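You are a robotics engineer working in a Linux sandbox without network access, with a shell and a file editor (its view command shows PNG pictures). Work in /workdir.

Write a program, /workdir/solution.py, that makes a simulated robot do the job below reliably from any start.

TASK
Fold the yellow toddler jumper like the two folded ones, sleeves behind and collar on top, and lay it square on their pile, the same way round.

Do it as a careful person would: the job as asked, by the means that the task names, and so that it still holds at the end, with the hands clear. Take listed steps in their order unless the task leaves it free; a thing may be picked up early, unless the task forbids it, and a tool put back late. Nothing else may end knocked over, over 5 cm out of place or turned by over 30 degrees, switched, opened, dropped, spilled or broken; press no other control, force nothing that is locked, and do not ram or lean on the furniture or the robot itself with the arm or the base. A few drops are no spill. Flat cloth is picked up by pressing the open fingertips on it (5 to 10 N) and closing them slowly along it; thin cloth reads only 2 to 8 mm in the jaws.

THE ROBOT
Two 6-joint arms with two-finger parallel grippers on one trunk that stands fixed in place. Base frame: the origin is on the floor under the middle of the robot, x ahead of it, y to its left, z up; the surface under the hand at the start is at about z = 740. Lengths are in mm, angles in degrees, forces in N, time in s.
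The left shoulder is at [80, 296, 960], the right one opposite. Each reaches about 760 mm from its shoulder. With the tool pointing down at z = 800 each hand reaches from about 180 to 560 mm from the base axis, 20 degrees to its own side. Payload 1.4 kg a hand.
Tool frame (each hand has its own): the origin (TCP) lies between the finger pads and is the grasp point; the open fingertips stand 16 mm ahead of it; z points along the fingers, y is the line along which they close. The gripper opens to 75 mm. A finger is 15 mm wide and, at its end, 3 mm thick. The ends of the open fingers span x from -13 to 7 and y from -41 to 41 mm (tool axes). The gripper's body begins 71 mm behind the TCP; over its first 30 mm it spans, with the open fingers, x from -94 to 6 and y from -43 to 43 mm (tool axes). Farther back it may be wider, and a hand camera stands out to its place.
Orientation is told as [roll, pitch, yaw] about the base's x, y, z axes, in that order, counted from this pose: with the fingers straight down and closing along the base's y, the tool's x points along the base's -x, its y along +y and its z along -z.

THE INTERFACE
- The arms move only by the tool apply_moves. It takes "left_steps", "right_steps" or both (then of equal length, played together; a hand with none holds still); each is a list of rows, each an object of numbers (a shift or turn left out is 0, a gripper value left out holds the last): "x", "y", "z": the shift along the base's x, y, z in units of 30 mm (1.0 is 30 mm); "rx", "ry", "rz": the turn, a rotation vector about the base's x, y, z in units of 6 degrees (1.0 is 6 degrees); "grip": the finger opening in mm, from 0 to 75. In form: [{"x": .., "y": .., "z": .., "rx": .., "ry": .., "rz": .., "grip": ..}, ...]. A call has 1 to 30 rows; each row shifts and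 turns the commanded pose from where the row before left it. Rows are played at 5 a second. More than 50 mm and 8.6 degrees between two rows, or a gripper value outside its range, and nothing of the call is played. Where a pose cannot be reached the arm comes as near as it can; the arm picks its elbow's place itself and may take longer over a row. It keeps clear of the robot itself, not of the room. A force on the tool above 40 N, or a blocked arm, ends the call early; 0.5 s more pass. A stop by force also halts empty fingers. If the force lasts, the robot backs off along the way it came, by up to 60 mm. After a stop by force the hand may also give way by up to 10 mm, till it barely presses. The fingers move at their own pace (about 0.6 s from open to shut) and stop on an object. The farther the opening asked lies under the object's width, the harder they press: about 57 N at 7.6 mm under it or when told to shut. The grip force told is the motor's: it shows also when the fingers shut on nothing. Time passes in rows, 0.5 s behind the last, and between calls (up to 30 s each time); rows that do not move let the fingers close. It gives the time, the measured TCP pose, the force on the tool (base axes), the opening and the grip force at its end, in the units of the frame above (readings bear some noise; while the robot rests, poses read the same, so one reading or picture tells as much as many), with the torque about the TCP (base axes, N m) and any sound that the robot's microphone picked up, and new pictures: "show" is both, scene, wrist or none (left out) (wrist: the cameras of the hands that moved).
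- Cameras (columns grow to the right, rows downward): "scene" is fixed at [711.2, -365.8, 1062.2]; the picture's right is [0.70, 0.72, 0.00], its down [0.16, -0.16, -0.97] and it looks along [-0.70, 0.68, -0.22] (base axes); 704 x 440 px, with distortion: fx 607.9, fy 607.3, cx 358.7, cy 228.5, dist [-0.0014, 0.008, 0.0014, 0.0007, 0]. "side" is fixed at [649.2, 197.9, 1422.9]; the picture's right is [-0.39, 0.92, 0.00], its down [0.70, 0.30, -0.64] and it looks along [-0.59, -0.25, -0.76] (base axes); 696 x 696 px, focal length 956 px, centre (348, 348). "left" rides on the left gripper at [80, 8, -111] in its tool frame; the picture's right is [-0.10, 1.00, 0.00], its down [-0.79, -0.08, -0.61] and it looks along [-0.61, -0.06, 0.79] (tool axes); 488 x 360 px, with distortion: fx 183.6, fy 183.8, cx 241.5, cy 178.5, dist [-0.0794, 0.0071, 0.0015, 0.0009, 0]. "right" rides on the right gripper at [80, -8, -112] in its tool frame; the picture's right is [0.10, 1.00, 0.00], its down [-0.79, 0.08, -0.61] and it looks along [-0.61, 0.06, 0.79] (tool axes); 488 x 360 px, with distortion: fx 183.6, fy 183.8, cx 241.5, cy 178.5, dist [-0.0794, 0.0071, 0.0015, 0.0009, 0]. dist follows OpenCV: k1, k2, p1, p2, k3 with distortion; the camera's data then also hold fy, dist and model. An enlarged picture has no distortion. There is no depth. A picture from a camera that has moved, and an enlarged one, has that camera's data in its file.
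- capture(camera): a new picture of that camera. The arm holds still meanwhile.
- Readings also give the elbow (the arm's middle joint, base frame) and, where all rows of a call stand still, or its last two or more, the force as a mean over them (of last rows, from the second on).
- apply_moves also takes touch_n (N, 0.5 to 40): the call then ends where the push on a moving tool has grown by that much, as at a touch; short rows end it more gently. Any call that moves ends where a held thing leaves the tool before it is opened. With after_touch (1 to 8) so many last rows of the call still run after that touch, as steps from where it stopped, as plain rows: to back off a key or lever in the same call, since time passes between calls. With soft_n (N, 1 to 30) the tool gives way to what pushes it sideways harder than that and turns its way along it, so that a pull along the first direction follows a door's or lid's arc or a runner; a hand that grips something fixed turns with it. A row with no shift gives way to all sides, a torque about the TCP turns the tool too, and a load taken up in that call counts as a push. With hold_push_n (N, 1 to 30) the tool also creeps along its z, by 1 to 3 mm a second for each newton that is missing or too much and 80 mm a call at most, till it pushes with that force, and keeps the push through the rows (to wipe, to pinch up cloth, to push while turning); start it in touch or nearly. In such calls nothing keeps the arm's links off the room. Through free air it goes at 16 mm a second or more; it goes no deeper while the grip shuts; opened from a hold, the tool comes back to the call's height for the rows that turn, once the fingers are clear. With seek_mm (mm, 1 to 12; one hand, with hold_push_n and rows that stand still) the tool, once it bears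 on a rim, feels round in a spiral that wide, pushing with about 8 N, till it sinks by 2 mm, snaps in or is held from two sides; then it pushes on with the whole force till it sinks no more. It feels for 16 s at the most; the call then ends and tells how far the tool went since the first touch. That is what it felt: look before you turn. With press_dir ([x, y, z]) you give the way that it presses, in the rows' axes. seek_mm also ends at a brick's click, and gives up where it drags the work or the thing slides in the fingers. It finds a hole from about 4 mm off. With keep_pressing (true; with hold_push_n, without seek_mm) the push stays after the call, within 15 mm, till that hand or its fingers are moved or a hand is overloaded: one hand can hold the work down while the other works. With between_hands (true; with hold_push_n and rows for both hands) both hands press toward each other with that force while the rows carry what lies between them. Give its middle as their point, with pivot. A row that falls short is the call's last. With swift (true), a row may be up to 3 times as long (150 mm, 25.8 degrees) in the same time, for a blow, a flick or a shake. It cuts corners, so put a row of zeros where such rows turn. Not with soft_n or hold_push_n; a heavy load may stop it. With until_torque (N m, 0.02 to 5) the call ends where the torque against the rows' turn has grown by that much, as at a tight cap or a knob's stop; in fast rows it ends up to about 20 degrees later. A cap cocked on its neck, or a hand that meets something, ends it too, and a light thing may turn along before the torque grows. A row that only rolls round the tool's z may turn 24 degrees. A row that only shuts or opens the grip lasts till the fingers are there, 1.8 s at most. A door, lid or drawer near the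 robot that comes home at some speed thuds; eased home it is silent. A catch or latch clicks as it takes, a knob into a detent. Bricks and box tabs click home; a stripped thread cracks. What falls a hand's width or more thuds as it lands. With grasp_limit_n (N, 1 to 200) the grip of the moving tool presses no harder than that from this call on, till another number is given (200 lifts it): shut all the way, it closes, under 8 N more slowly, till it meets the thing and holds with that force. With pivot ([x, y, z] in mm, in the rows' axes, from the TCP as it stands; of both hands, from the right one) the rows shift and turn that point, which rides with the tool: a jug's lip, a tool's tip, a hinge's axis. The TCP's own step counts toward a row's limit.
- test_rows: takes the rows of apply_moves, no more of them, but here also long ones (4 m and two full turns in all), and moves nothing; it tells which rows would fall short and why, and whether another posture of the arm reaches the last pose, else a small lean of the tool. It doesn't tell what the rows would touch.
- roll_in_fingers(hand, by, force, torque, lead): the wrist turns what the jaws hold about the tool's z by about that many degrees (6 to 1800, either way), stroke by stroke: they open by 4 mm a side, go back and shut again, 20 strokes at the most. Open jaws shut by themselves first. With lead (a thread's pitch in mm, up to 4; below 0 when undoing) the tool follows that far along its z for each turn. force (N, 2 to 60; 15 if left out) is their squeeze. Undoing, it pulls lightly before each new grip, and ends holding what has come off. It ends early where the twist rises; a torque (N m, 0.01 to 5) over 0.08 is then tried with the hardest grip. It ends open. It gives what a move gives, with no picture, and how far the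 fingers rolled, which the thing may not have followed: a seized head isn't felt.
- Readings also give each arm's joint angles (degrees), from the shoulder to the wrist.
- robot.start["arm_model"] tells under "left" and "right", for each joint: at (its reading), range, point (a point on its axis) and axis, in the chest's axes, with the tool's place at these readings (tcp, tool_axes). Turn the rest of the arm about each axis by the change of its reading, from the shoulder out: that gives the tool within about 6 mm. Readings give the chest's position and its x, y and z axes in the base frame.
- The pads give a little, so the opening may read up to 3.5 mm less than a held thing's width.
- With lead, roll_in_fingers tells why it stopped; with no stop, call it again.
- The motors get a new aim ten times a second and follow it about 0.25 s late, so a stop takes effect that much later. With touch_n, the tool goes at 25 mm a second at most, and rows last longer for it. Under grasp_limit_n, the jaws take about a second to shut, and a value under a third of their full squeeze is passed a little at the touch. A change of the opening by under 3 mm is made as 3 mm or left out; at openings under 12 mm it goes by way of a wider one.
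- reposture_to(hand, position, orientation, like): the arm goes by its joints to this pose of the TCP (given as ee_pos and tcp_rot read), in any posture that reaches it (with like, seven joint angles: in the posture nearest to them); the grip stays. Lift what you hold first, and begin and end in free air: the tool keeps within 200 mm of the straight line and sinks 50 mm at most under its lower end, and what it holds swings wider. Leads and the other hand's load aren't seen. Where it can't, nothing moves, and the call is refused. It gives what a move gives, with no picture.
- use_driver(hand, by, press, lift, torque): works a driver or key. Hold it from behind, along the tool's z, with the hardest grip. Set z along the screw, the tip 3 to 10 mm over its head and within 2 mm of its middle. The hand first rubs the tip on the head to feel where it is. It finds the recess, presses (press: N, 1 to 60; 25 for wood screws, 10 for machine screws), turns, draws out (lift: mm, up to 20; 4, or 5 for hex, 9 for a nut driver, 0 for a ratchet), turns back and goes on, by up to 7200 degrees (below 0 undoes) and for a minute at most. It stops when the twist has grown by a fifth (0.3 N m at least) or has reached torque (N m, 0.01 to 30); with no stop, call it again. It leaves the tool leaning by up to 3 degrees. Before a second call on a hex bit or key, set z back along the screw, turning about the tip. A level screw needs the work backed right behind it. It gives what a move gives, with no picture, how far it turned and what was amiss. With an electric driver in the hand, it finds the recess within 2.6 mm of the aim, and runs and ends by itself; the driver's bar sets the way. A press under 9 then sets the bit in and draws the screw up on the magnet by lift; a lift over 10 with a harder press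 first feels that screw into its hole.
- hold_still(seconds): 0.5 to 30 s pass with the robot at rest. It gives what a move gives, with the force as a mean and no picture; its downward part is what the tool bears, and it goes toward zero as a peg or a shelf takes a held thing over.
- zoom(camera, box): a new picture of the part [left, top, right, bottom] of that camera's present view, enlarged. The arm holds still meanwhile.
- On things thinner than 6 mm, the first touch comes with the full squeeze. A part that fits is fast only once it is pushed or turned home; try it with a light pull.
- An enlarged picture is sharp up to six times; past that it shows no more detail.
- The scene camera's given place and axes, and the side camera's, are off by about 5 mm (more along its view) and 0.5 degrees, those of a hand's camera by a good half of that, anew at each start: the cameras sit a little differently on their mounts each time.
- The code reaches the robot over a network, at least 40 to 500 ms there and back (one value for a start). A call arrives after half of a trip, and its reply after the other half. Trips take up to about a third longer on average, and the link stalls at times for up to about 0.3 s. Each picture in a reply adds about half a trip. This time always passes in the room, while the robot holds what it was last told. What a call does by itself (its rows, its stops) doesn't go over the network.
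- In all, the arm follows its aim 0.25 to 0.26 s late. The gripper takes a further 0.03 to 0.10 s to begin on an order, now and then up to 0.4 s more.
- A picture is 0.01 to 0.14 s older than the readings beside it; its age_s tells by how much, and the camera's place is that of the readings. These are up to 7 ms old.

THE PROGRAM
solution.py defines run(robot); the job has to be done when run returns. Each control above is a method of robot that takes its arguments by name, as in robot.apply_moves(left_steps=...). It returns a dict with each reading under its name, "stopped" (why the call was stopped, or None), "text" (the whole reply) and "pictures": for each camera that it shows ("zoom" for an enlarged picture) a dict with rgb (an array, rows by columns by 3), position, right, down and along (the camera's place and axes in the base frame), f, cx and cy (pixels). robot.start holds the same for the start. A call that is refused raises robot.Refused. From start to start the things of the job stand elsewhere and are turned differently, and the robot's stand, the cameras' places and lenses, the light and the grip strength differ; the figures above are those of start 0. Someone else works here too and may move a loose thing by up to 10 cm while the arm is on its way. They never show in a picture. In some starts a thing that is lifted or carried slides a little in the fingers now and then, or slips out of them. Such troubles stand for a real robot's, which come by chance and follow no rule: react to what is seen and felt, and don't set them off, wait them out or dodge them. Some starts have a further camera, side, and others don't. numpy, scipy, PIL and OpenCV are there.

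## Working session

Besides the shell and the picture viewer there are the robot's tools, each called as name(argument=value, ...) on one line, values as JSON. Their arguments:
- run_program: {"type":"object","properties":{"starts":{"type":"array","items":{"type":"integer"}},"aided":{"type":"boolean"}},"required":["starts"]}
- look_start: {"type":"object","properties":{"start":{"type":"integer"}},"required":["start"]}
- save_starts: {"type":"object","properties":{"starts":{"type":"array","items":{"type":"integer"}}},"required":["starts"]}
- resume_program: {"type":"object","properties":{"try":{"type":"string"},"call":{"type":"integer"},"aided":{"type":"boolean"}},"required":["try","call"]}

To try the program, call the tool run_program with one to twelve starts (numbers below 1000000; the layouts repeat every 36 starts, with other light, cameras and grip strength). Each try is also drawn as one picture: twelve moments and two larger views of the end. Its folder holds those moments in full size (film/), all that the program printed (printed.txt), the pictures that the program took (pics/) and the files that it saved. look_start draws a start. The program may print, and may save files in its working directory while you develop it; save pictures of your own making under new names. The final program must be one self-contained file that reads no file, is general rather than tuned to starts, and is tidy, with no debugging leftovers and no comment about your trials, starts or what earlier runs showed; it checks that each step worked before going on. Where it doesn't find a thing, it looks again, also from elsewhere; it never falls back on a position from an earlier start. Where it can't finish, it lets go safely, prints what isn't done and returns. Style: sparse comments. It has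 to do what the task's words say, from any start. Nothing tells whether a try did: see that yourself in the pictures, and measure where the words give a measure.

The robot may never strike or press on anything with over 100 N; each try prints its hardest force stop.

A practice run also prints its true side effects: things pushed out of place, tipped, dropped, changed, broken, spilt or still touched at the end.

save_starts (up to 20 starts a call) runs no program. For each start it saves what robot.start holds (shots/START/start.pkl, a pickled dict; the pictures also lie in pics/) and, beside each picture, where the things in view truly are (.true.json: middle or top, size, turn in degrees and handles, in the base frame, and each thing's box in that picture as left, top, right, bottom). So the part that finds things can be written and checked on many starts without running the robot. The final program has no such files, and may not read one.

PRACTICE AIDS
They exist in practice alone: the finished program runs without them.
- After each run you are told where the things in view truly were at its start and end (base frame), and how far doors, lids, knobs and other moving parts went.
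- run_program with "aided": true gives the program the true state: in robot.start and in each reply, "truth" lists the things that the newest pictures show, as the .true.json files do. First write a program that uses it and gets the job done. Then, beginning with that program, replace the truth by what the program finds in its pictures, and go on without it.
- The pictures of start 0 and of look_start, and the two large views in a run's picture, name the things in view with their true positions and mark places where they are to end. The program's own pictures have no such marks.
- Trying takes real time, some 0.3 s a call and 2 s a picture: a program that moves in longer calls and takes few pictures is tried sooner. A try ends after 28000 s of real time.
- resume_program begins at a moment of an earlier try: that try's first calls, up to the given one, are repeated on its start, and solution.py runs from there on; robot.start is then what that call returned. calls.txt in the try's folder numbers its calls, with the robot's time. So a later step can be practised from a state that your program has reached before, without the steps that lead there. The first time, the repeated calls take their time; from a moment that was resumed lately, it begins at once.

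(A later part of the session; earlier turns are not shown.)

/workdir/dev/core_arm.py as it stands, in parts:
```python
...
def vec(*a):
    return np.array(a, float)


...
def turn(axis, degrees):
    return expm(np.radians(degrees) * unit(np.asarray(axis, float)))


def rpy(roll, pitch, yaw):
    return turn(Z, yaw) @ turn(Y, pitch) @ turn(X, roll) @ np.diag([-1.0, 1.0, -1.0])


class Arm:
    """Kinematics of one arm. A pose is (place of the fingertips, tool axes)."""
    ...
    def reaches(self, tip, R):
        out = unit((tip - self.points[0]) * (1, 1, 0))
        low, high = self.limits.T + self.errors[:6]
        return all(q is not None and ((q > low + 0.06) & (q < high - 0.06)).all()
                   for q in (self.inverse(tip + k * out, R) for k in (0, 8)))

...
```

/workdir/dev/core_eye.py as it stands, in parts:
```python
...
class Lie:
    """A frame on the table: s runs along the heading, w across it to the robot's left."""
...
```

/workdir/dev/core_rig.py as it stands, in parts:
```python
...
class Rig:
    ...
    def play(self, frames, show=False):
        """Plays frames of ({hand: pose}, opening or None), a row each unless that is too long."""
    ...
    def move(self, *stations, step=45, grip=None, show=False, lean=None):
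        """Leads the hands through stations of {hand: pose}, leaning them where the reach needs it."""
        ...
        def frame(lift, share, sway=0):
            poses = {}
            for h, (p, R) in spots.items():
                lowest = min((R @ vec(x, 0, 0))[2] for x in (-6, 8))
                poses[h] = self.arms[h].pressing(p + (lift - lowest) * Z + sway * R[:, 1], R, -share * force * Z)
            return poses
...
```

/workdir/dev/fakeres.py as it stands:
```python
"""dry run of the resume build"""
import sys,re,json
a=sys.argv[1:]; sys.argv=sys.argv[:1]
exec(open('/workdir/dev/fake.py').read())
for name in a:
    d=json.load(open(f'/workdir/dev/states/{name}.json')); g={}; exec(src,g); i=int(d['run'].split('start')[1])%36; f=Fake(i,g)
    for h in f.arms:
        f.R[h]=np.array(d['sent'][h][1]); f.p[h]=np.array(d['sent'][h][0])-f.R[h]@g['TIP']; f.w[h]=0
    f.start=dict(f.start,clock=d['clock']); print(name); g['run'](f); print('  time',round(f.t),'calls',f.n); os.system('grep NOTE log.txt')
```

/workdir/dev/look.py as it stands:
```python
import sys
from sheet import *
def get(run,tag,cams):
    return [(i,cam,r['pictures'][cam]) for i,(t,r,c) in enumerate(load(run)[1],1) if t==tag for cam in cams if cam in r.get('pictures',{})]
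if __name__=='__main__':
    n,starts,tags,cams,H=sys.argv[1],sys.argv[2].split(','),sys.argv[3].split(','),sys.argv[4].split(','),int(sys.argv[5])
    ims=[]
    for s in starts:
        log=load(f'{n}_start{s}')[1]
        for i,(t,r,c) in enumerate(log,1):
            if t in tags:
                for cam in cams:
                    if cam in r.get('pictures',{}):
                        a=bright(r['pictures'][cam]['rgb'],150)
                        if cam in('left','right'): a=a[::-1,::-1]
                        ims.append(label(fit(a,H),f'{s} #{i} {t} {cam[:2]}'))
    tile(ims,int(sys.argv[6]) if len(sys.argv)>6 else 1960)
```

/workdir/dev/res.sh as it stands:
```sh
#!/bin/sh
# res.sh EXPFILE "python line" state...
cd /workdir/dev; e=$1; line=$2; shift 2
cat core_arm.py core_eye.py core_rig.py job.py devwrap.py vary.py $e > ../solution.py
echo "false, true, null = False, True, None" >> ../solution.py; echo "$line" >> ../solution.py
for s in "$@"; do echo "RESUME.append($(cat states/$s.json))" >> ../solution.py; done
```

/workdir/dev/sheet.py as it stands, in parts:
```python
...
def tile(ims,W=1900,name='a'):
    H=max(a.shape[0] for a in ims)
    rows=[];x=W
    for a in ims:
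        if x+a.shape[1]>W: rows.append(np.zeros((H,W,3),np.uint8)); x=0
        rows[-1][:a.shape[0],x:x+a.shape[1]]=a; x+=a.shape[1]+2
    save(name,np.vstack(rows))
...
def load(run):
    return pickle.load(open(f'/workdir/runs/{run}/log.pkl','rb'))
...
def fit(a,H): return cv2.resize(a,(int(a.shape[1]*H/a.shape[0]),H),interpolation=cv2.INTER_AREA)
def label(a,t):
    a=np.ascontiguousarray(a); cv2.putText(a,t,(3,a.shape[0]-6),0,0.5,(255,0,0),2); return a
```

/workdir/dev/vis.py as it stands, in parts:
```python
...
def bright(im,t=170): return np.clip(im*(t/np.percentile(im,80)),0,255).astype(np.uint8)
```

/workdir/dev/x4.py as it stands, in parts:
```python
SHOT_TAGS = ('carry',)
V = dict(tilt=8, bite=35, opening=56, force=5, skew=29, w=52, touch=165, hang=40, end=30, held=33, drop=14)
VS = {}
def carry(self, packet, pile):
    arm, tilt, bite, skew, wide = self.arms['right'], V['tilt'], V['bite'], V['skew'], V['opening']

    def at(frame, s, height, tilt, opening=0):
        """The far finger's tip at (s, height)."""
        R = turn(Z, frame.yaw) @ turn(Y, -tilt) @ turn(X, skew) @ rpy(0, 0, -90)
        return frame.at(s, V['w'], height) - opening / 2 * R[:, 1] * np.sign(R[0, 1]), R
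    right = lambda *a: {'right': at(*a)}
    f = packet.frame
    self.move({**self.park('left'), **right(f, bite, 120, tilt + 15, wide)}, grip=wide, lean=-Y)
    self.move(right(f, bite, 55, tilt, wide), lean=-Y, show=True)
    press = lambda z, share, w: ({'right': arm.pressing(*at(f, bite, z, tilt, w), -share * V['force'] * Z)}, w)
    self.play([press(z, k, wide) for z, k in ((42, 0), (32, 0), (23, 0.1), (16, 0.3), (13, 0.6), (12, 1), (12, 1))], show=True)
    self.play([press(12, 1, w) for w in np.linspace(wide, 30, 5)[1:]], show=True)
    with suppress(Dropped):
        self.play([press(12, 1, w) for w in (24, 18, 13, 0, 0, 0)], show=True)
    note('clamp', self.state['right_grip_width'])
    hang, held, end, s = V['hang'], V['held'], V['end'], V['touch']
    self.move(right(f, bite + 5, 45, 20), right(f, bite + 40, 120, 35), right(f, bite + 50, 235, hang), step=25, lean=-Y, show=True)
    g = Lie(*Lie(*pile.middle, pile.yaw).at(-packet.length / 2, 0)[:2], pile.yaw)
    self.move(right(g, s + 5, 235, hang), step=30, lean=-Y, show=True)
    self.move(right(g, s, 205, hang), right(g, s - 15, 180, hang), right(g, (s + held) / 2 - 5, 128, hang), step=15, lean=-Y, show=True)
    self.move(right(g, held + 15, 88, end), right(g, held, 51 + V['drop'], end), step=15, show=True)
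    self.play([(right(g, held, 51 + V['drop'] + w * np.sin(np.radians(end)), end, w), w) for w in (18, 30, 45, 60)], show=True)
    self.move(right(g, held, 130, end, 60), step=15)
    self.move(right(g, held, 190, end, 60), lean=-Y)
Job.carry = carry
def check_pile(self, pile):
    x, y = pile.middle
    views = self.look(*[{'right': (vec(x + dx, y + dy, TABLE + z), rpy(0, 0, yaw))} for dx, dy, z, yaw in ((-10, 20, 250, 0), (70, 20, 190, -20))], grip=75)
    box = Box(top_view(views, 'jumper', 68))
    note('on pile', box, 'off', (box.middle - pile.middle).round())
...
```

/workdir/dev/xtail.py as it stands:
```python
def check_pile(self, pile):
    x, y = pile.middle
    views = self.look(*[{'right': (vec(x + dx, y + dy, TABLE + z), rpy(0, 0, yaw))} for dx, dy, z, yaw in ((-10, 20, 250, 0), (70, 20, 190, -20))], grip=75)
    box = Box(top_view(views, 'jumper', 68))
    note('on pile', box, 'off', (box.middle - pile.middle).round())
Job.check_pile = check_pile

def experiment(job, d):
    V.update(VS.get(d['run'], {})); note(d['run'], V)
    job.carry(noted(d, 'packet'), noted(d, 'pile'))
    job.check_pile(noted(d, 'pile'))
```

```bash
cd /workdir/dev; python3 - <<'E'
s=open('x4.py').read()
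s=s[:s.index('def check_pile')]
s=s.replace("held=33, drop=14)","held=33, drop=14, twist=9)")
s=s.replace("""        R = turn(Z, frame.yaw) @ turn(Y, -tilt) @ turn(X, skew) @ rpy(0, 0, -90)
        return frame.at(s, V['w'], height) - opening""","""        R = turn(Z, frame.yaw + V['twist']) @ turn(Y, -tilt) @ turn(X, skew) @ rpy(0, 0, -90)
        return frame.at(s - V['w'] * np.sin(np.radians(V['twist'])), V['w'], height) - opening""")
open('x4.py','w').write(s+open('xtail.py').read())
E
./res.sh x4.py "VS={'018_start21': dict(skew=31,twist=10),'018_start22': dict(skew=33,bite=45,opening=68,force=7,twist=9)}" 018_start21_86 018_start22_86; python3 fakeres.py 018_start21_86 018_start22_86
```

```text
NOTE 018_start21 {'tilt': 8, 'bite': 35, 'opening': 56, 'force': 5, 'skew': 31, 'w': 52, 'touch': 165, 'hang': 40, 'end': 30, 'held': 33, 'drop': 14, 'twist': 10}
NOTE clamp 4
NOTE on pile middle [ 485. -485.] yaw 16.9 size 280 x 626 out 111 off [ 84. -36.]
NOTE 018_start22 {'tilt': 8, 'bite': 45, 'opening': 68, 'force': 7, 'skew': 33, 'w': 52, 'touch': 165, 'hang': 40, 'end': 30, 'held': 33, 'drop': 14, 'twist': 9}
NOTE clamp 4
NOTE FAILED Failed('a place is out of reach') [('<lambda>', 731), ('experiment', 802), ('carry', 791), ('move', 369), ('leaned', 105)]
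018_start21_86
  time 31 calls 14
018_start22_86
FAILED 19 Failed('a place is out of reach') ['experiment', 'carry', 'move', 'leaned']
  time 27 calls 11
```

```bash
cd /workdir/dev; sed -n 791p ../solution.py; cat > t15.py <<'E'
import pickle
exec(open('core_arm.py').read())
st=pickle.load(open('/workdir/shots/0/start.pkl','rb'))
arm=Arm(st['arm_model']['right'],np.array(st['chest position']))
def R_of(skew,tilt,g,yaw=0): return turn(Z,yaw)@turn(Y,-tilt)@turn(X,g*skew)@rpy(0,0,-90*g)
def rng(p,skew=29,yaw=0):
    ok=[s for s in range(-30,86,5) if arm.reaches(vec(*p),R_of(skew,s,1,yaw))]
    return f'{ok[0]:3d}..{ok[-1]:3d}' if ok else '   -    '
for px,py in ((302,-454),(402,-454),(352,-554),(302,-604),(402,-604)):
  for skew,yaw in ((33,0),(33,9),(25,0),(20,0),(33,-10)):
    print('pile',px,py,skew,yaw,[(s,z,rng((px-92+s,py+52,z),skew,yaw)) for s,z in ((30,800),(100,880),(165,930),(165,975))])
E
python3 t15.py
```

```text
    self.move(right(g, held, 190, end, 60), lean=-Y)
pile 302 -454 33 0 [(30, 800, '-30.. 85'), (100, 880, '-10.. 85'), (165, 930, '  5.. 85'), (165, 975, ' 15.. 85')]
pile 302 -454 33 9 [(30, 800, '-30.. 80'), (100, 880, ' -5.. 80'), (165, 930, ' 15.. 80'), (165, 975, ' 25.. 80')]
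pile 302 -454 25 0 [(30, 800, '-30.. 85'), (100, 880, '-15.. 80'), (165, 930, '  0.. 85'), (165, 975, ' 10.. 85')]
pile 302 -454 20 0 [(30, 800, '-30.. 85'), (100, 880, '-20.. 85'), (165, 930, '  0.. 85'), (165, 975, ' 10.. 85')]
pile 302 -454 33 -10 [(30, 800, '-30.. 85'), (100, 880, '-15.. 80'), (165, 930, '  0.. 85'), (165, 975, ' 10.. 85')]
pile 402 -454 33 0 [(30, 800, '-20.. 80'), (100, 880, '  0.. 85'), (165, 930, ' 15.. 85'), (165, 975, ' 20.. 85')]
pile 402 -454 33 9 [(30, 800, '-20.. 85'), (100, 880, '  5.. 80'), (165, 930, ' 25.. 85'), (165, 975, ' 30.. 85')]
pile 402 -454 25 0 [(30, 800, '-25.. 85'), (100, 880, ' -5.. 85'), (165, 930, ' 10.. 85'), (165, 975, ' 15.. 85')]
pile 402 -454 20 0 [(30, 800, '-25.. 80'), (100, 880, ' -5.. 80'), (165, 930, ' 10.. 85'), (165, 975, ' 15.. 85')]
pile 402 -454 33 -10 [(30, 800, '-25.. 80'), (100, 880, ' -5.. 80'), (165, 930, '  5.. 85'), (165, 975, ' 15.. 85')]
pile 352 -554 33 0 [(30, 800, '-10.. 75'), (100, 880, ' 15.. 80'), (165, 930, ' 30.. 80'), (165, 975, ' 40.. 80')]
pile 352 -554 33 9 [(30, 800, ' -5.. 70'), (100, 880, ' 25.. 65'), (165, 930, ' 50.. 75'), (165, 975, '   -    ')]
pile 352 -554 25 0 [(30, 800, '-20.. 85'), (100, 880, '  5.. 80'), (165, 930, ' 20.. 85'), (165, 975, ' 30.. 85')]
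pile 352 -554 20 0 [(30, 800, '-25.. 85'), (100, 880, '  0.. 85'), (165, 930, ' 15.. 85'), (165, 975, ' 25.. 85')]
pile 352 -554 33 -10 [(30, 800, '-15.. 85'), (100, 880, '  5.. 80'), (165, 930, ' 20.. 85'), (165, 975, ' 25.. 85')]
pile 302 -604 33 0 [(30, 800, ' -5.. 60'), (100, 880, ' 30.. 60'), (165, 930, ' 45.. 70'), (165, 975, '   -    ')]
pile 302 -604 33 9 [(30, 800, '  5.. 45'), (100, 880, '   -    '), (165, 930, '   -    '), (165, 975, '   -    ')]
pile 302 -604 25 0 [(30, 800, '-15.. 75'), (100, 880, ' 10.. 80'), (165, 930, ' 25.. 80'), (165, 975, ' 40.. 80')]
pile 302 -604 20 0 [(30, 800, '-20.. 80'), (100, 880, '  5.. 85'), (165, 930, ' 20.. 85'), (165, 975, ' 30.. 85')]
pile 302 -604 33 -10 [(30, 800, '-10.. 75'), (100, 880, ' 15.. 80'), (165, 930, ' 25.. 80'), (165, 975, ' 35.. 80')]
pile 402 -604 33 0 [(30, 800, ' 10.. 75'), (100, 880, ' 35.. 80'), (165, 930, ' 50.. 80'), (165, 975, ' 55.. 80')]
pile 402 -604 33 9 [(30, 800, ' 25.. 55'), (100, 880, '   -    '), (165, 930, '   -    '), (165, 975, '   -    ')]
pile 402 -604 25 0 [(30, 800, '  0.. 85'), (100, 880, ' 20.. 85'), (165, 930, ' 35.. 85'), (165, 975, ' 40.. 85')]
pile 402 -604 20 0 [(30, 800, ' -5.. 80'), (100, 880, ' 15.. 85'), (165, 930, ' 30.. 85'), (165, 975, ' 35.. 85')]
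pile 402 -604 33 -10 [(30, 800, '  0.. 80'), (100, 880, ' 20.. 85'), (165, 930, ' 35.. 85'), (165, 975, ' 40.. 85')]
```

```bash
cd /workdir/dev; python3 - <<'E'
s=open('x4.py').read()
s=s.replace("    g = Lie(*Lie(*pile.middle","    V['twist'] = V.get('twist2', V['twist'])\n    g = Lie(*Lie(*pile.middle")
s=s.replace("self.move(right(g, held, 190, end, 60), lean=-Y)","self.move({'right': (g.at(60, 0, 220), rpy(0, 0, -30))})")
open('x4.py','w').write(s)
E
./res.sh x4.py "VS={'018_start21': dict(skew=31,twist=10),'018_start22': dict(skew=33,bite=45,opening=68,force=7,twist=9,twist2=0,hang=45)}" 018_start21_86 018_start22_86; python3 fakeres.py 018_start21_86 018_start22_86
```

```text
NOTE 018_start21 {'tilt': 8, 'bite': 35, 'opening': 56, 'force': 5, 'skew': 31, 'w': 52, 'touch': 165, 'hang': 40, 'end': 30, 'held': 33, 'drop': 14, 'twist': 10}
NOTE clamp 4
NOTE on pile middle [ 485. -485.] yaw 16.9 size 280 x 626 out 111 off [ 84. -36.]
NOTE 018_start22 {'tilt': 8, 'bite': 45, 'opening': 68, 'force': 7, 'skew': 33, 'w': 52, 'touch': 165, 'hang': 45, 'end': 30, 'held': 33, 'drop': 14, 'twist': 9, 'twist2': 0}
NOTE clamp 4
NOTE on pile middle [ 422. -534.] yaw 11.6 size 287 x 567 out 108 off [70. 15.]
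018_start21_86
  time 31 calls 14
018_start22_86
  time 32 calls 14
```

resume_program(try="018_start21", call=86, aided=true)

```text
start 21: the program ran to its end; ended at 203 s after 24 calls; force stops 0; side effects: none; picture: runs/023_start21/film.png
truly, at the start (base frame, mm): yellow toddler jumper middle [463.0, 50.0, 742.0], its own corners (two of the hem, then the upper outer ends) [[362.0, 403.0, 746.0], [362.0, -303.0, 746.0], [605.0, -114.0, 741.0], [605.0, 214.0, 741.0]], the middle of its top edge [646.0, 50.0, 742.0], 100% lying open; folded toddler jumper middle [402.0, -454.0, 778.0], turned -89.0 degrees; folded toddler jumper middle [396.0, -446.0, 753.0], turned -91.0 degrees
truly, at the end (base frame, mm): yellow toddler jumper middle [397.0, -447.0, 807.0], its own corners (two of the hem, then the upper outer ends) [[462.0, -406.0, 804.0], [484.0, -485.0, 797.0], [454.0, -503.0, 811.0], [457.0, -382.0, 809.0]], the middle of its top edge [491.0, -451.0, 793.0], 24% lying open; folded toddler jumper middle [402.0, -454.0, 778.0], turned -89.0 degrees; folded toddler jumper middle [396.0, -446.0, 753.0], turned -91.0 degrees; green muslin middle [458.0, -751.0, 758.0], its own corners [[446.0, -753.0, 741.0], [420.0, -832.0, 741.0], [526.0, -805.0, 741.0], [557.0, -673.0, 741.0]], 29% lying open
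```

```bash
cd /workdir/dev; grep "NOTE\|TRUTH\|    |\|    r" ../runs/023_start21/log.txt | cut -c1-220; python3 look.py 023 21 carry,check_pile/look scene,right 300
```

```text
NOTE 018_start21 {'tilt': 8, 'bite': 35, 'opening': 56, 'force': 5, 'skew': 31, 'w': 52, 'touch': 165, 'hang': 40, 'end': 30, 'held': 33, 'drop': 14, 'twist': 10}
    r 10 tip [436.   40.4 849.9] [31.2, 27.6, -68.5] err [0.8 0.7 4.3] F [2.4, 0.6, 0.1] w 55.7 0.1
    r 3 tip [434.7  39.  791.7] [30.5, 25.6, -69.6] err [ 1.9 -0.2  4.1] F [0.7, 0.2, 0.7] w 55.7 0.1
    r 9 tip [430.9  37.  745.4] [6.9, 30.3, -81.0] err [12.9 15.3 27.6] F [-1.5, -0.6, 5.9] w 55.7 0.1
    r 4 tip [441.4  39.5 746.9] [6.3, 30.6, -80.9] err [10.8 16.1 28.2] F [-0.4, -0.7, 5.6] w 30.4 0.1
    r 6 tip [450.8  42.  748.6] [5.2, 30.8, -81.5] err [ 5.6 16.6 28.8] F [-2.9, -0.1, 5.1] w 6.4 25.1
NOTE clamp 6.4
    r 13 tip [505.8  40.3 958.6] [40.6, 25.6, -64.3] err [ -5.7  -0.7 -12.3] F [0.6, 0.3, -0.7] w 5.1 51.7
    r 15 tip [ 472.7 -400.9  971. ] [42.1, 26.0, -61.5] err [-2.8  0.6 -3.4] F [-1.7, 1.5, -1.1] w 4.8 51.8
    r 11 tip [ 396.9 -400.7  865.2] [42.5, 26.5, -61.0] err [-2.3  0.4 -3. ] F [0.9, -0.3, -0.2] w 4.8 52.0
    r 7 tip [ 343.2 -401.6  810.9] [34.2, 28.1, -65.0] err [ 4.9 -0.9  5.6] F [1.7, -1.5, 1.9] w 4.8 52.4
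    r 4 tip [ 314.7 -405.5  819.8] [33.8, 28.7, -65.0] err [ 1.6 -0.1 -0.7] F [-0.2, 0.1, -0.2] w 60.3 0.1
    r 3 tip [ 313.8 -403.9  855.3] [33.8, 29.0, -64.9] err [ 0.6  1.8 -0.2] F [0.3, -0.5, -0.6] w 60.3 0.0
    r 8 tip [ 375.1 -451.7  959.7] [0.8, 0.8, -33.5] err [1.1 0.  2.2] F [-1.5, 0.7, -0.7] w 60.3 0.0
TRUTH {'centre': [397.0, -447.0, 807.0], 'corners': [[331.0, -538.0, 815.0], [477.0, -546.0, 820.0], [471.0, -347.0, 806.0], [329.0, -353.0, 808.0]], 'top_z': 834.0, 'neck': [491.0, -451.0, 793.0], 'lies_open': 0.24}
    r 4 tip [ 388.8 -432.5  985.1] [-0.4, -2.9, -3.3] err [ 0.6 -1.1 -2. ] F [-0.2, -0.9, 0.4] w 75.0 0.0
TRUTH {'centre': [397.0, -447.0, 807.0], 'corners': [[331.0, -538.0, 815.0], [477.0, -546.0, 820.0], [471.0, -347.0, 806.0], [329.0, -353.0, 808.0]], 'top_z': 834.0, 'neck': [491.0, -451.0, 793.0], 'lies_open': 0.24}
    r 3 tip [ 466.2 -435.   928.7] [0.9, -3.0, -23.2] err [-1.9 -2.1  2. ] F [-2.7, 2.0, 0.1] w 75.0 0.0
NOTE on pile middle [ 408. -443.] yaw 3.7 size 163 x 203 out 10 off [7. 6.]
```

View /workdir/v/a.png

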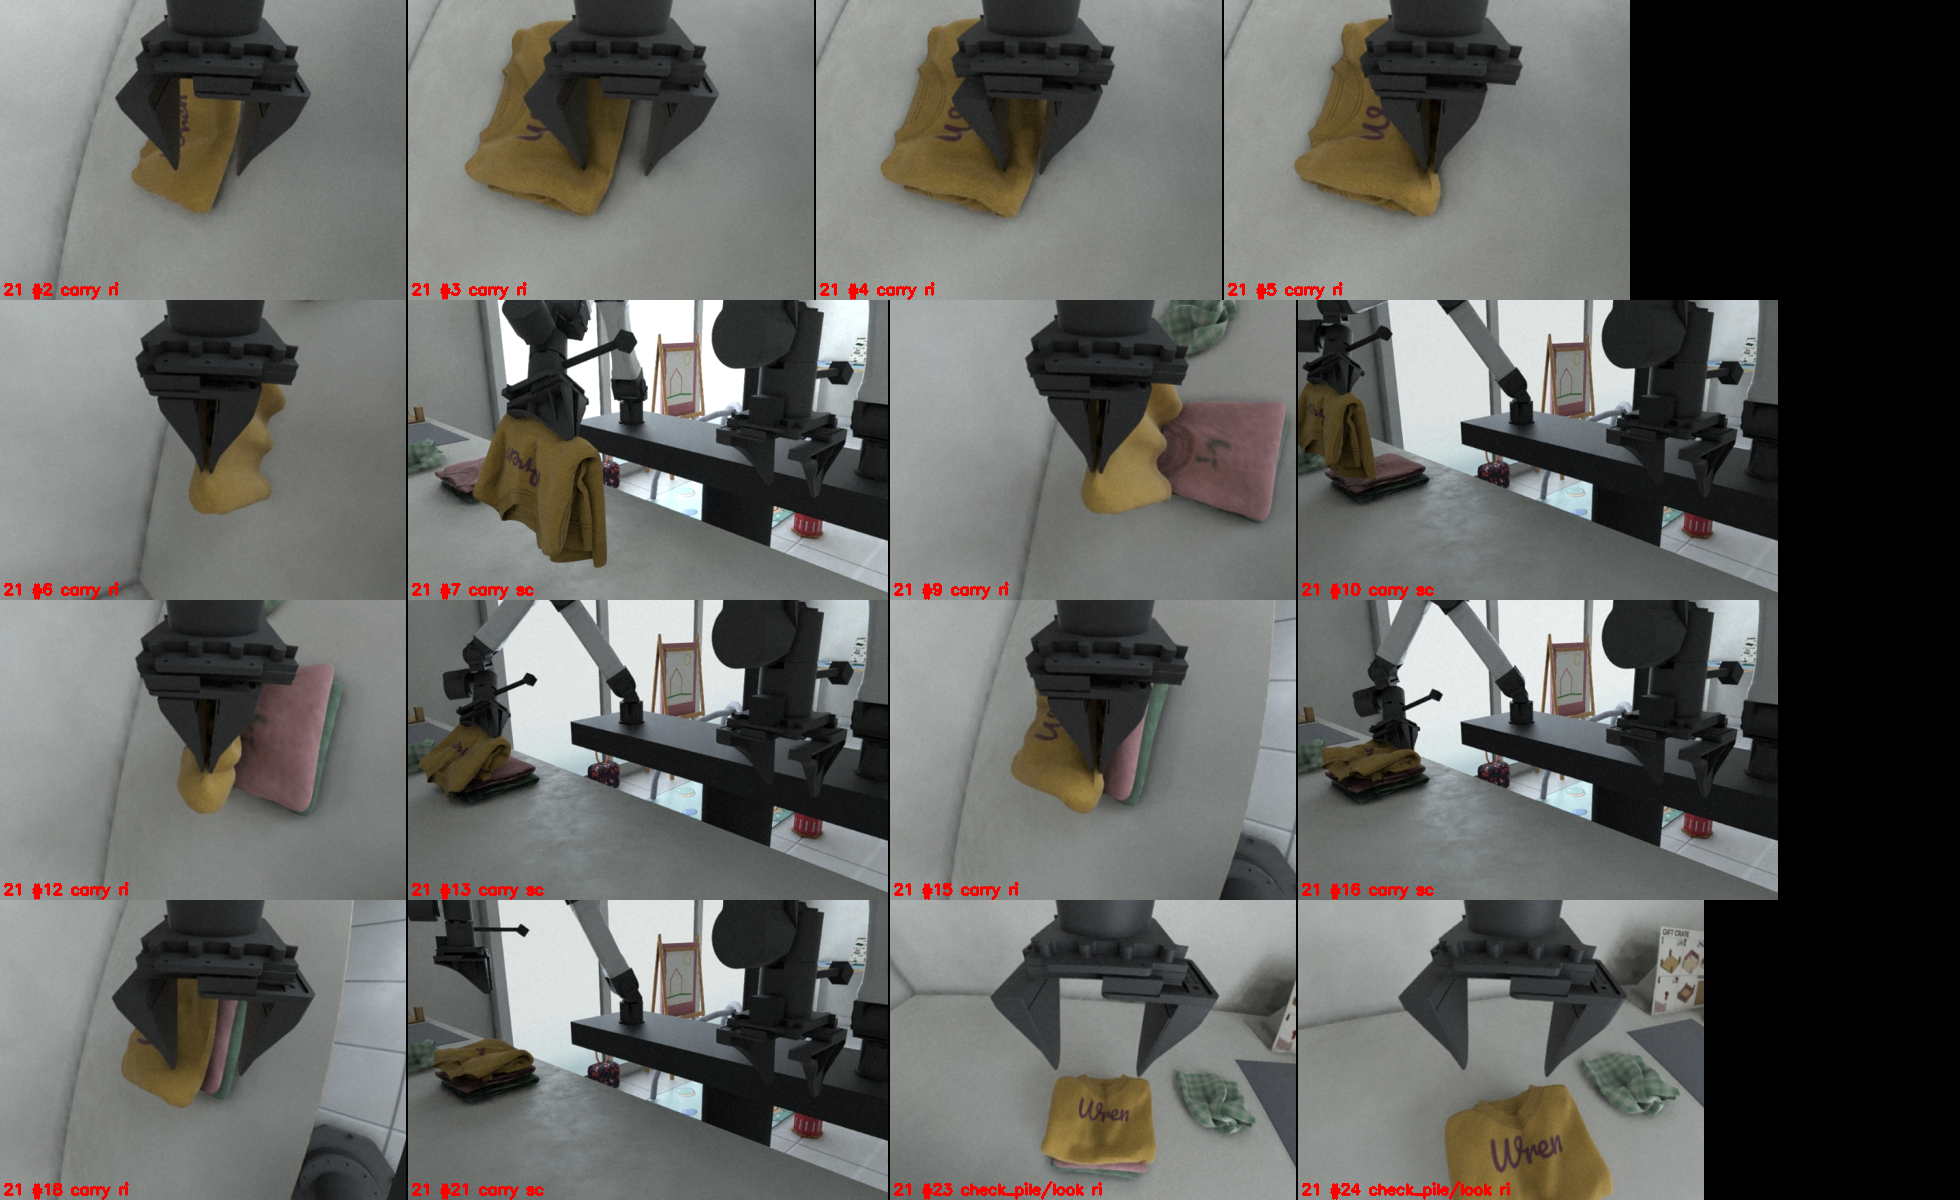

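```bash
cd /workdir/dev; ls ../runs/023_start21 ../runs/023_start21/film; python3 - <<'E'
from sheet import *
st,log=load('023_start21')
ims=[]
for i,cam,box in ((7,'scene',(60,100,380,420)),(13,'scene',(0,140,260,330)),(16,'scene',(0,140,260,330)),(21,'scene',(0,160,240,320)),(23,'right',(140,0,360,180)),(24,'right',(100,0,340,180))):
    a=bright(log[i-1][1]['pictures'][cam]['rgb'],150)
    a=a[box[1]:box[3],box[0]:box[2]]
    if cam=='right': a=a[::-1,::-1]
    ims.append(label(fit(a,460),f'#{i}'))
tile(ims,1990)
E
```

```text
../runs/023_start21:
calls.txt
film
film.png
log.pkl
log.txt
pics
printed.txt
solution.py

../runs/023_start21/film:
00_167s.png
01_177s.png
02_177s.png
03_183s.png
04_187s.png
05_187s.png
06_190s.png
07_190s.png
08_193s.png
09_199s.png
10_199s.png
11_203s.png
```

View /workdir/v/a.png

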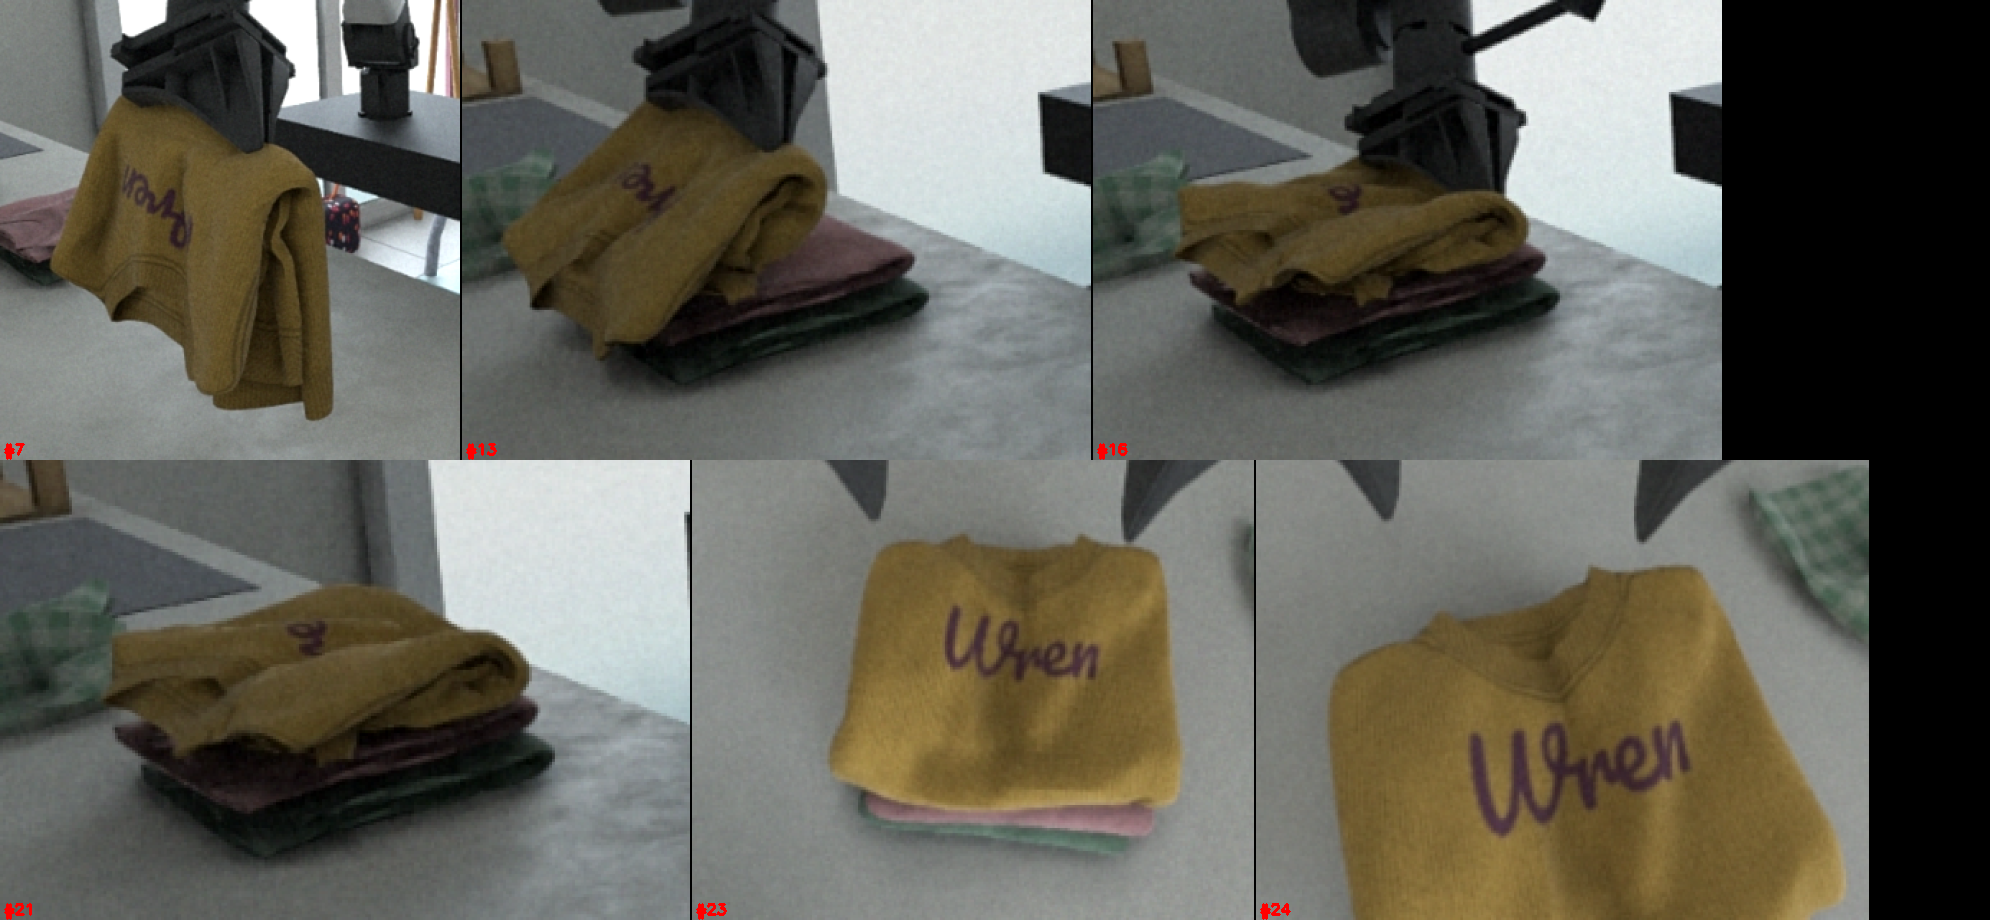

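```bash
cd /workdir/dev; sed -n 1,45p x1.py; grep "NOTE\|TRUTH\|    r" ../runs/019_start2*/log.txt | cut -c1-200 | head -60
```

```text
SHOT_TAGS = ('carry',)
V = dict(tilt=55, depth=28, hover=4, skew=22, hang=40, far=320, end=55, held=12)
VS = {}
def carry(self, packet, pile):
    arm, tilt, depth, skew = self.arms['right'], V['tilt'], V['depth'], V['skew']

    def at(frame, s, height, tilt, opening=0):
        R = turn(Z, frame.yaw + skew) @ turn(Y, -tilt) @ rpy(0, 0, -90)
        return frame.at(s, 0, height) + opening / 2 * R[:, 1] * np.sign(R[2, 1]), R
    right = lambda *a: {'right': at(*a)}
    f = packet.frame
    self.move({**self.park('left'), **right(f, -35, 110, tilt - 15, 75)}, grip=75)
    self.move(right(f, -20, 25, tilt, 75))
    self.play([({'right': arm.pressing(*at(f, -20, z, tilt, 75), -force * Z)}, 75)
               for z, force in ((12, 0), (4, 0), (-1, 1), (-2, 3), (-2, 4))], show=True)
    p, R = self.pose('right')
    floor = (p - 37.5 * R[:, 1] * np.sign(R[2, 1]))[2] - TABLE
    note('floor %.1f' % floor)
    z = floor + V['hover']
    self.play([(right(f, -20, z + 1, tilt, 75), 75), (right(f, -19, z + 1, tilt, 75), 75)])
    self.play([(right(f, s, z, tilt, 75), 75) for s in np.arange(-14, depth + 1, 6)], show=True)
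    self.play([(right(f, depth, floor + 7 - w / 25, tilt, w), w) for w in (66, 57, 48, 39, 30, 21, 13, 0, 0)], show=True)
    note('clamp', self.state['right_grip_width'])
    hang, held, end = V['hang'], V['held'], V['end']
    self.move(right(f, depth + 10, 50, tilt), right(f, depth + 70, 140, (tilt + hang) / 2), right(f, depth + 70, 250, hang), step=25, show=True)
    g = Lie(*Lie(*pile.middle, pile.yaw).at(-packet.length / 2, 0)[:2], pile.yaw)
    far = V['far']
    self.move(right(g, far, 240, hang), step=30, show=True)
    self.move(right(g, far - 15, 195, hang), right(g, far - 60, 135, 47), right(g, 200, 100, end), step=15, show=True)
    self.move(right(g, 150, 90, end), right(g, 100, 75, end), step=15, show=True)
    self.move(right(g, held + 25, 66, end), right(g, held, 61, end), step=12, show=True)
    self.play([(right(g, held - w / 5, 58, end, w), w) for w in (20, 40, 55)], show=True)
    self.move(right(g, -25, 58, end, 55), step=10)
    self.move(right(g, -20, 150, 20, 55))
Job.carry = carry

def check_pile(self, pile):
    x, y = pile.middle
    views = self.look(*[{'right': (vec(x + dx, y + dy, TABLE + z), rpy(0, 0, yaw))} for dx, dy, z, yaw in ((-10, 20, 250, 0), (70, 20, 190, -20))], grip=75)
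    box = Box(top_view(views, 'jumper', 68))
    note('on pile', box, 'off', (box.middle - pile.middle).round())
Job.check_pile = check_pile

def experiment(job, d):
NOTE 018_start21 {'tilt': 55, 'depth': 28, 'hover': 4, 'skew': 22, 'hang': 40, 'far': 320, 'end': 55, 'held': 12}
    r 9 tip [424.6   2.9 872.1] [39.1, 1.7, -71.8] err [ 0.1 -1.   1.9] F [1.6, 0.3, 0.9] w 75.0 0.1
    r 2 tip [ 4.334e+02 -7.000e-01  7.936e+02] [54.1, 1.8, -71.8] err [ 1.2 -1.1  1.9] F [-0.2, 0.1, 0.7] w 75.0 0.1
    r 5 tip [429.2  -2.2 767.3] [53.6, 1.4, -71.6] err [16.6 13.2 34.3] F [-2.2, -0.9, 6.6] w 74.8 0.0
NOTE floor 0.7
    r 2 tip [430.7  -1.9 769.8] [53.9, 1.7, -71.8] err [-2.3 -2.2 -2.7] F [0.0, -0.2, -0.9] w 75.0 0.0
    r 8 tip [ 4.792e+02 -3.000e-01  7.747e+02] [54.6, 2.2, -71.5] err [-0.7  1.7  3.5] F [0.0, 0.1, 0.1] w 75.0 0.0
    r 9 tip [463.1  -7.  750.8] [55.2, 2.3, -71.6] err [3.7 2.1 7. ] F [0.6, -1.0, 1.0] w 6.2 25.0
NOTE clamp 6.2
    r 12 tip [528.4 -12.3 979.8] [38.4, 1.3, -71.9] err [-2.7 -0.8 -5.8] F [1.2, -0.2, -0.9] w 6.0 25.6
    r 16 tip [ 630.5 -451.6  973.9] [43.6, -0.7, -69.5] err [-3.4  0.6 -2.9] F [-2.2, 1.4, -0.8] w 6.0 24.3
    r 15 tip [ 512.4 -451.9  834.6] [54.3, 3.1, -69.1] err [-0.4  0.1 -3.7] F [-0.3, -0.3, -0.2] w 5.3 51.6
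    r 8 tip [ 415.1 -453.8  814.4] [55.0, 2.5, -69.1] err [ 1.8 -1.7 -0.1] F [1.6, -0.4, 0.1] w 5.3 52.1
    r 9 tip [ 331.3 -454.1  807.5] [56.8, 2.4, -68.8] err [ 5.3 -1.8  5.8] F [2.3, 0.5, 1.2] w 5.3 52.3
    r 3 tip [ 329.6 -446.6  822.1] [55.9, 2.9, -68.6] err [-0.1 -0.1  0.9] F [0.6, -1.4, -0.4] w 54.7 0.1
    r 3 tip [ 304.1 -447.2  821.9] [55.3, 2.7, -68.7] err [ 0.1 -0.5  0.3] F [-0.8, 0.1, -1.1] w 54.7 0.1
    r 5 tip [ 317.4 -442.4  896.9] [20.4, 2.0, -69.7] err [-1.3  0.3 -1.5] F [-1.0, 0.9, -0.5] w 54.7 0.0
TRUTH {'centre': [396.0, -445.0, 792.0], 'corners': [[347.0, -541.0, 809.0], [491.0, -503.0, 746.0], [449.0, -356.0, 774.0], [341.0, -366.0, 804.0]], 'top_z': 831.0, 'neck': [471.0, -464.0, 781.0], 'l
    r 10 tip [ 387.4 -431.6  988.8] [-0.1, -3.3, -3.6] err [-0.8 -0.1  1.7] F [-1.0, -0.3, -0.1] w 74.8 0.1
TRUTH {'centre': [396.0, -445.0, 792.0], 'corners': [[347.0, -541.0, 809.0], [491.0, -503.0, 746.0], [449.0, -356.0, 774.0], [341.0, -366.0, 804.0]], 'top_z': 831.0, 'neck': [471.0, -464.0, 781.0], 'l
    r 3 tip [ 465.4 -433.2  929.1] [0.9, -2.7, -23.1] err [-2.7 -0.4  2.4] F [-2.9, 1.2, -1.9] w 74.8 0.0
NOTE on pile middle [ 392. -435.] yaw 28.6 size 163 x 167 out 7 off [-9. 14.]
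```

```bash
cd /workdir/dev
python3 - <<'E'
s=open('x4.py').read()
a=s.index("    self.move(right(g, s + 5, 235"); b=s.index("    self.play([(right(g, held, 51")
s=s[:a]+"""    skew = 28
    self.move(right(g, s + 5, 228, hang), step=30, lean=-Y, show=True)
    self.move(right(g, s, 196, hang), right(g, s - 45, 178, hang), right(g, 105, 148, hang), step=15, lean=-Y, show=True)
    skew = 31
    self.move(right(g, 60, 108, 35), right(g, held + 12, 76, end), right(g, held, 51 + V['drop'], end), step=15, lean=-Y, show=True)
"""+s[b:]
s=s.replace("touch=165","touch=198").replace("held=33","held=18")
open('x4.py','w').write(s)
E
./res.sh x4.py "VS={'018_start21': dict(skew=31,twist=10),'018_start22': dict(skew=33,bite=42,opening=66,force=7,twist=9,twist2=0,hang=45)}" 018_start21_86 018_start22_86; python3 fakeres.py 018_start21_86 018_start22_86;  python3 tv.py 018 12,13,14,15,16,17,18,19,20,21,22,23 fold_sides:0 235 1.45 6
```

```text
NOTE 018_start21 {'tilt': 8, 'bite': 35, 'opening': 56, 'force': 5, 'skew': 31, 'w': 52, 'touch': 198, 'hang': 40, 'end': 30, 'held': 18, 'drop': 14, 'twist': 10}
NOTE clamp 4
NOTE on pile middle [ 485. -485.] yaw 16.9 size 280 x 626 out 111 off [ 84. -36.]
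NOTE 018_start22 {'tilt': 8, 'bite': 42, 'opening': 66, 'force': 7, 'skew': 33, 'w': 52, 'touch': 198, 'hang': 45, 'end': 30, 'held': 18, 'drop': 14, 'twist': 9, 'twist2': 0}
NOTE clamp 4
NOTE on pile middle [ 422. -534.] yaw 11.6 size 287 x 567 out 108 off [70. 15.]
018_start21_86
  time 32 calls 14
018_start22_86
  time 33 calls 14
```

resume_program(try="018_start22", call=86, aided=true)

```text
start 22: the program ran to its end; ended at 193 s after 24 calls; force stops 0; side effects: none; picture: runs/024_start22/film.png
truly, at the start (base frame, mm): yellow toddler jumper middle [413.0, -50.0, 742.0], its own corners (two of the hem, then the upper outer ends) [[312.0, 303.0, 746.0], [312.0, -403.0, 746.0], [555.0, -215.0, 741.0], [555.0, 114.0, 741.0]], the middle of its top edge [596.0, -50.0, 742.0], 100% lying open; folded toddler jumper middle [352.0, -554.0, 778.0], turned -89.0 degrees; folded toddler jumper middle [346.0, -547.0, 753.0], turned -91.0 degrees
truly, at the end (base frame, mm): yellow toddler jumper middle [341.0, -556.0, 804.0], its own corners (two of the hem, then the upper outer ends) [[415.0, -510.0, 798.0], [417.0, -622.0, 804.0], [371.0, -630.0, 808.0], [402.0, -515.0, 803.0]], the middle of its top edge [417.0, -587.0, 797.0], 27% lying open; folded toddler jumper middle [352.0, -554.0, 778.0], turned -89.0 degrees; folded toddler jumper middle [346.0, -547.0, 753.0], turned -91.0 degrees; green muslin middle [408.0, -851.0, 758.0], its own corners [[396.0, -854.0, 741.0], [370.0, -932.0, 741.0], [476.0, -905.0, 741.0], [507.0, -773.0, 741.0]], 29% lying open
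```

View /workdir/v/a.png

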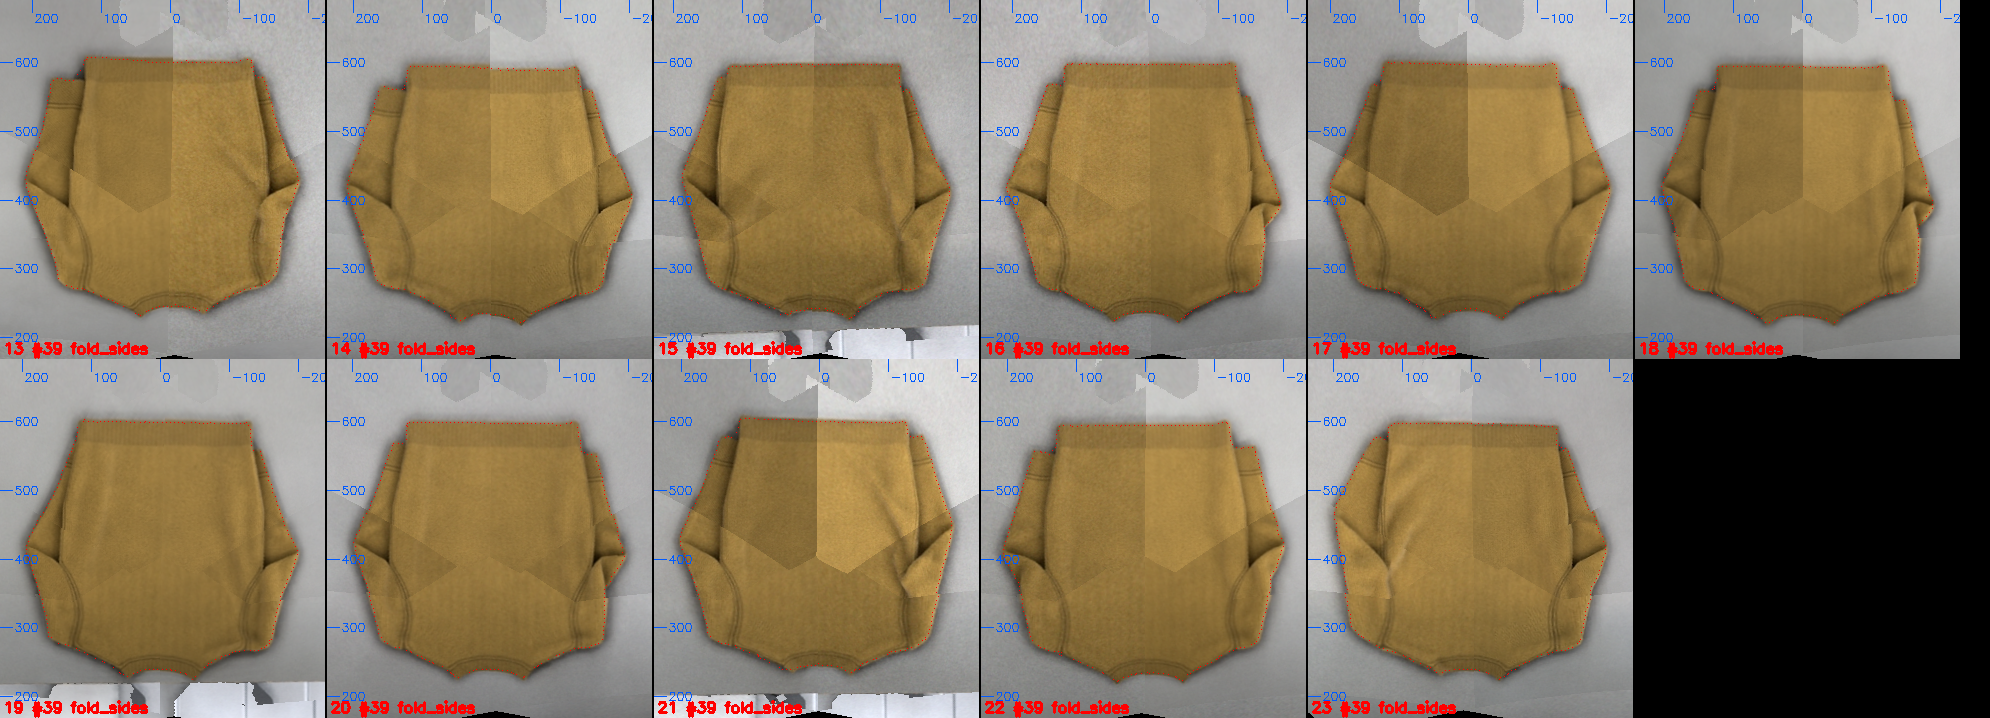

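```bash
cd /workdir/dev; grep "NOTE\|TRUTH\|    |\|    r" ../runs/024_start22/log.txt | cut -c1-220 | uniq; python3 look.py 024 22 carry,check_pile/look scene,right 240; python3 tv.py 018 13,14,15,16,17,18,19,20,21,22,23 fold_sides:1 150 1.45 6 >/dev/null; cp ../v/a.png ../v/b.png;  python3 look.py 024 22 carry,check_pile/look scene,right 280
```

```text
NOTE 018_start22 {'tilt': 8, 'bite': 42, 'opening': 66, 'force': 7, 'skew': 33, 'w': 52, 'touch': 198, 'hang': 45, 'end': 30, 'held': 18, 'drop': 14, 'twist': 9, 'twist2': 0}
    r 13 tip [424.1  43.7 847.6] [27.0, 29.5, -67.7] err [-1.9 -0.2  2.5] F [-2.1, -1.2, 0.6] w 66.3 0.1
    r 3 tip [422.6  44.2 792.8] [17.4, 30.6, -72.6] err [-0.9  0.5  4.1] F [-1.4, -1.0, -0.6] w 66.3 0.1
    r 7 tip [420.7  39.1 744.9] [9.8, 30.8, -76.4] err [18.1 20.5 36.7] F [-1.3, -0.8, 8.1] w 66.3 0.0
    r 4 tip [435.2  42.4 747.2] [9.2, 31.6, -76.9] err [15.3 21.3 38. ] F [-1.8, -0.9, 7.7] w 29.4 0.9
    r 6 tip [444.4  46.4 749.6] [7.5, 32.0, -77.7] err [ 9.9 23.3 39.6] F [-2.1, -0.9, 9.0] w 8.1 29.1
NOTE clamp 8.1
    r 13 tip [502.2  44.9 960. ] [47.6, 22.4, -58.8] err [ -4.5  -1.2 -12.4] F [0.4, 0.2, -2.5] w 7.5 27.5
    r 19 tip [ 463.1 -498.1  962.3] [47.2, 18.8, -68.4] err [-2.7  0.5 -3.8] F [-1.7, 2.3, -1.7] w 7.3 26.5
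    r 11 tip [ 365.6 -499.3  881.1] [47.3, 19.0, -67.9] err [-2.  -0.1 -5.4] F [0.9, -2.0, -1.5] w 7.3 26.3
    r 10 tip [ 285.3 -502.   808.4] [35.3, 25.2, -70.7] err [ 4.8 -2.   4.2] F [1.5, -0.3, 0.8] w 7.3 26.3
    r 4 tip [ 255.4 -500.8  818.3] [34.5, 26.1, -71.4] err [ 0.8 -0.5 -1. ] F [1.0, -1.6, -1.5] w 60.3 0.1
    r 3 tip [ 254.2 -498.   852.9] [34.5, 26.4, -71.5] err [-0.4  2.3 -1.4] F [1.2, -0.2, -0.5] w 60.3 0.0
    r 9 tip [ 323.  -553.8  957.5] [0.2, 0.5, -30.0] err [-0.2 -0.5 -1.9] F [1.6, -1.4, 0.3] w 60.3 0.0
TRUTH {'centre': [341.0, -556.0, 804.0], 'corners': [[449.0, -644.0, 787.0], [456.0, -457.0, 791.0], [295.0, -445.0, 803.0], [266.0, -642.0, 805.0]], 'top_z': 834.0, 'neck': [417.0, -587.0, 797.0], 'lies_open': 0.27}
    r 5 tip [ 336.4 -534.3  986. ] [-2.1, -2.2, 0.0] err [-1.  -1.1 -3.3] F [-0.7, 0.3, -2.0] w 74.9 0.1
TRUTH {'centre': [341.0, -556.0, 804.0], 'corners': [[449.0, -644.0, 787.0], [456.0, -457.0, 791.0], [295.0, -445.0, 803.0], [266.0, -642.0, 805.0]], 'top_z': 834.0, 'neck': [417.0, -587.0, 797.0], 'lies_open': 0.27}
    r 3 tip [ 413.3 -532.6  933.4] [-1.2, -3.6, -19.4] err [-3.9  1.6  4. ] F [-1.5, 1.5, -0.9] w 74.9 0.0
NOTE on pile middle [ 358. -554.] yaw -2.9 size 175 x 208 out 14 off [ 6. -5.]
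```

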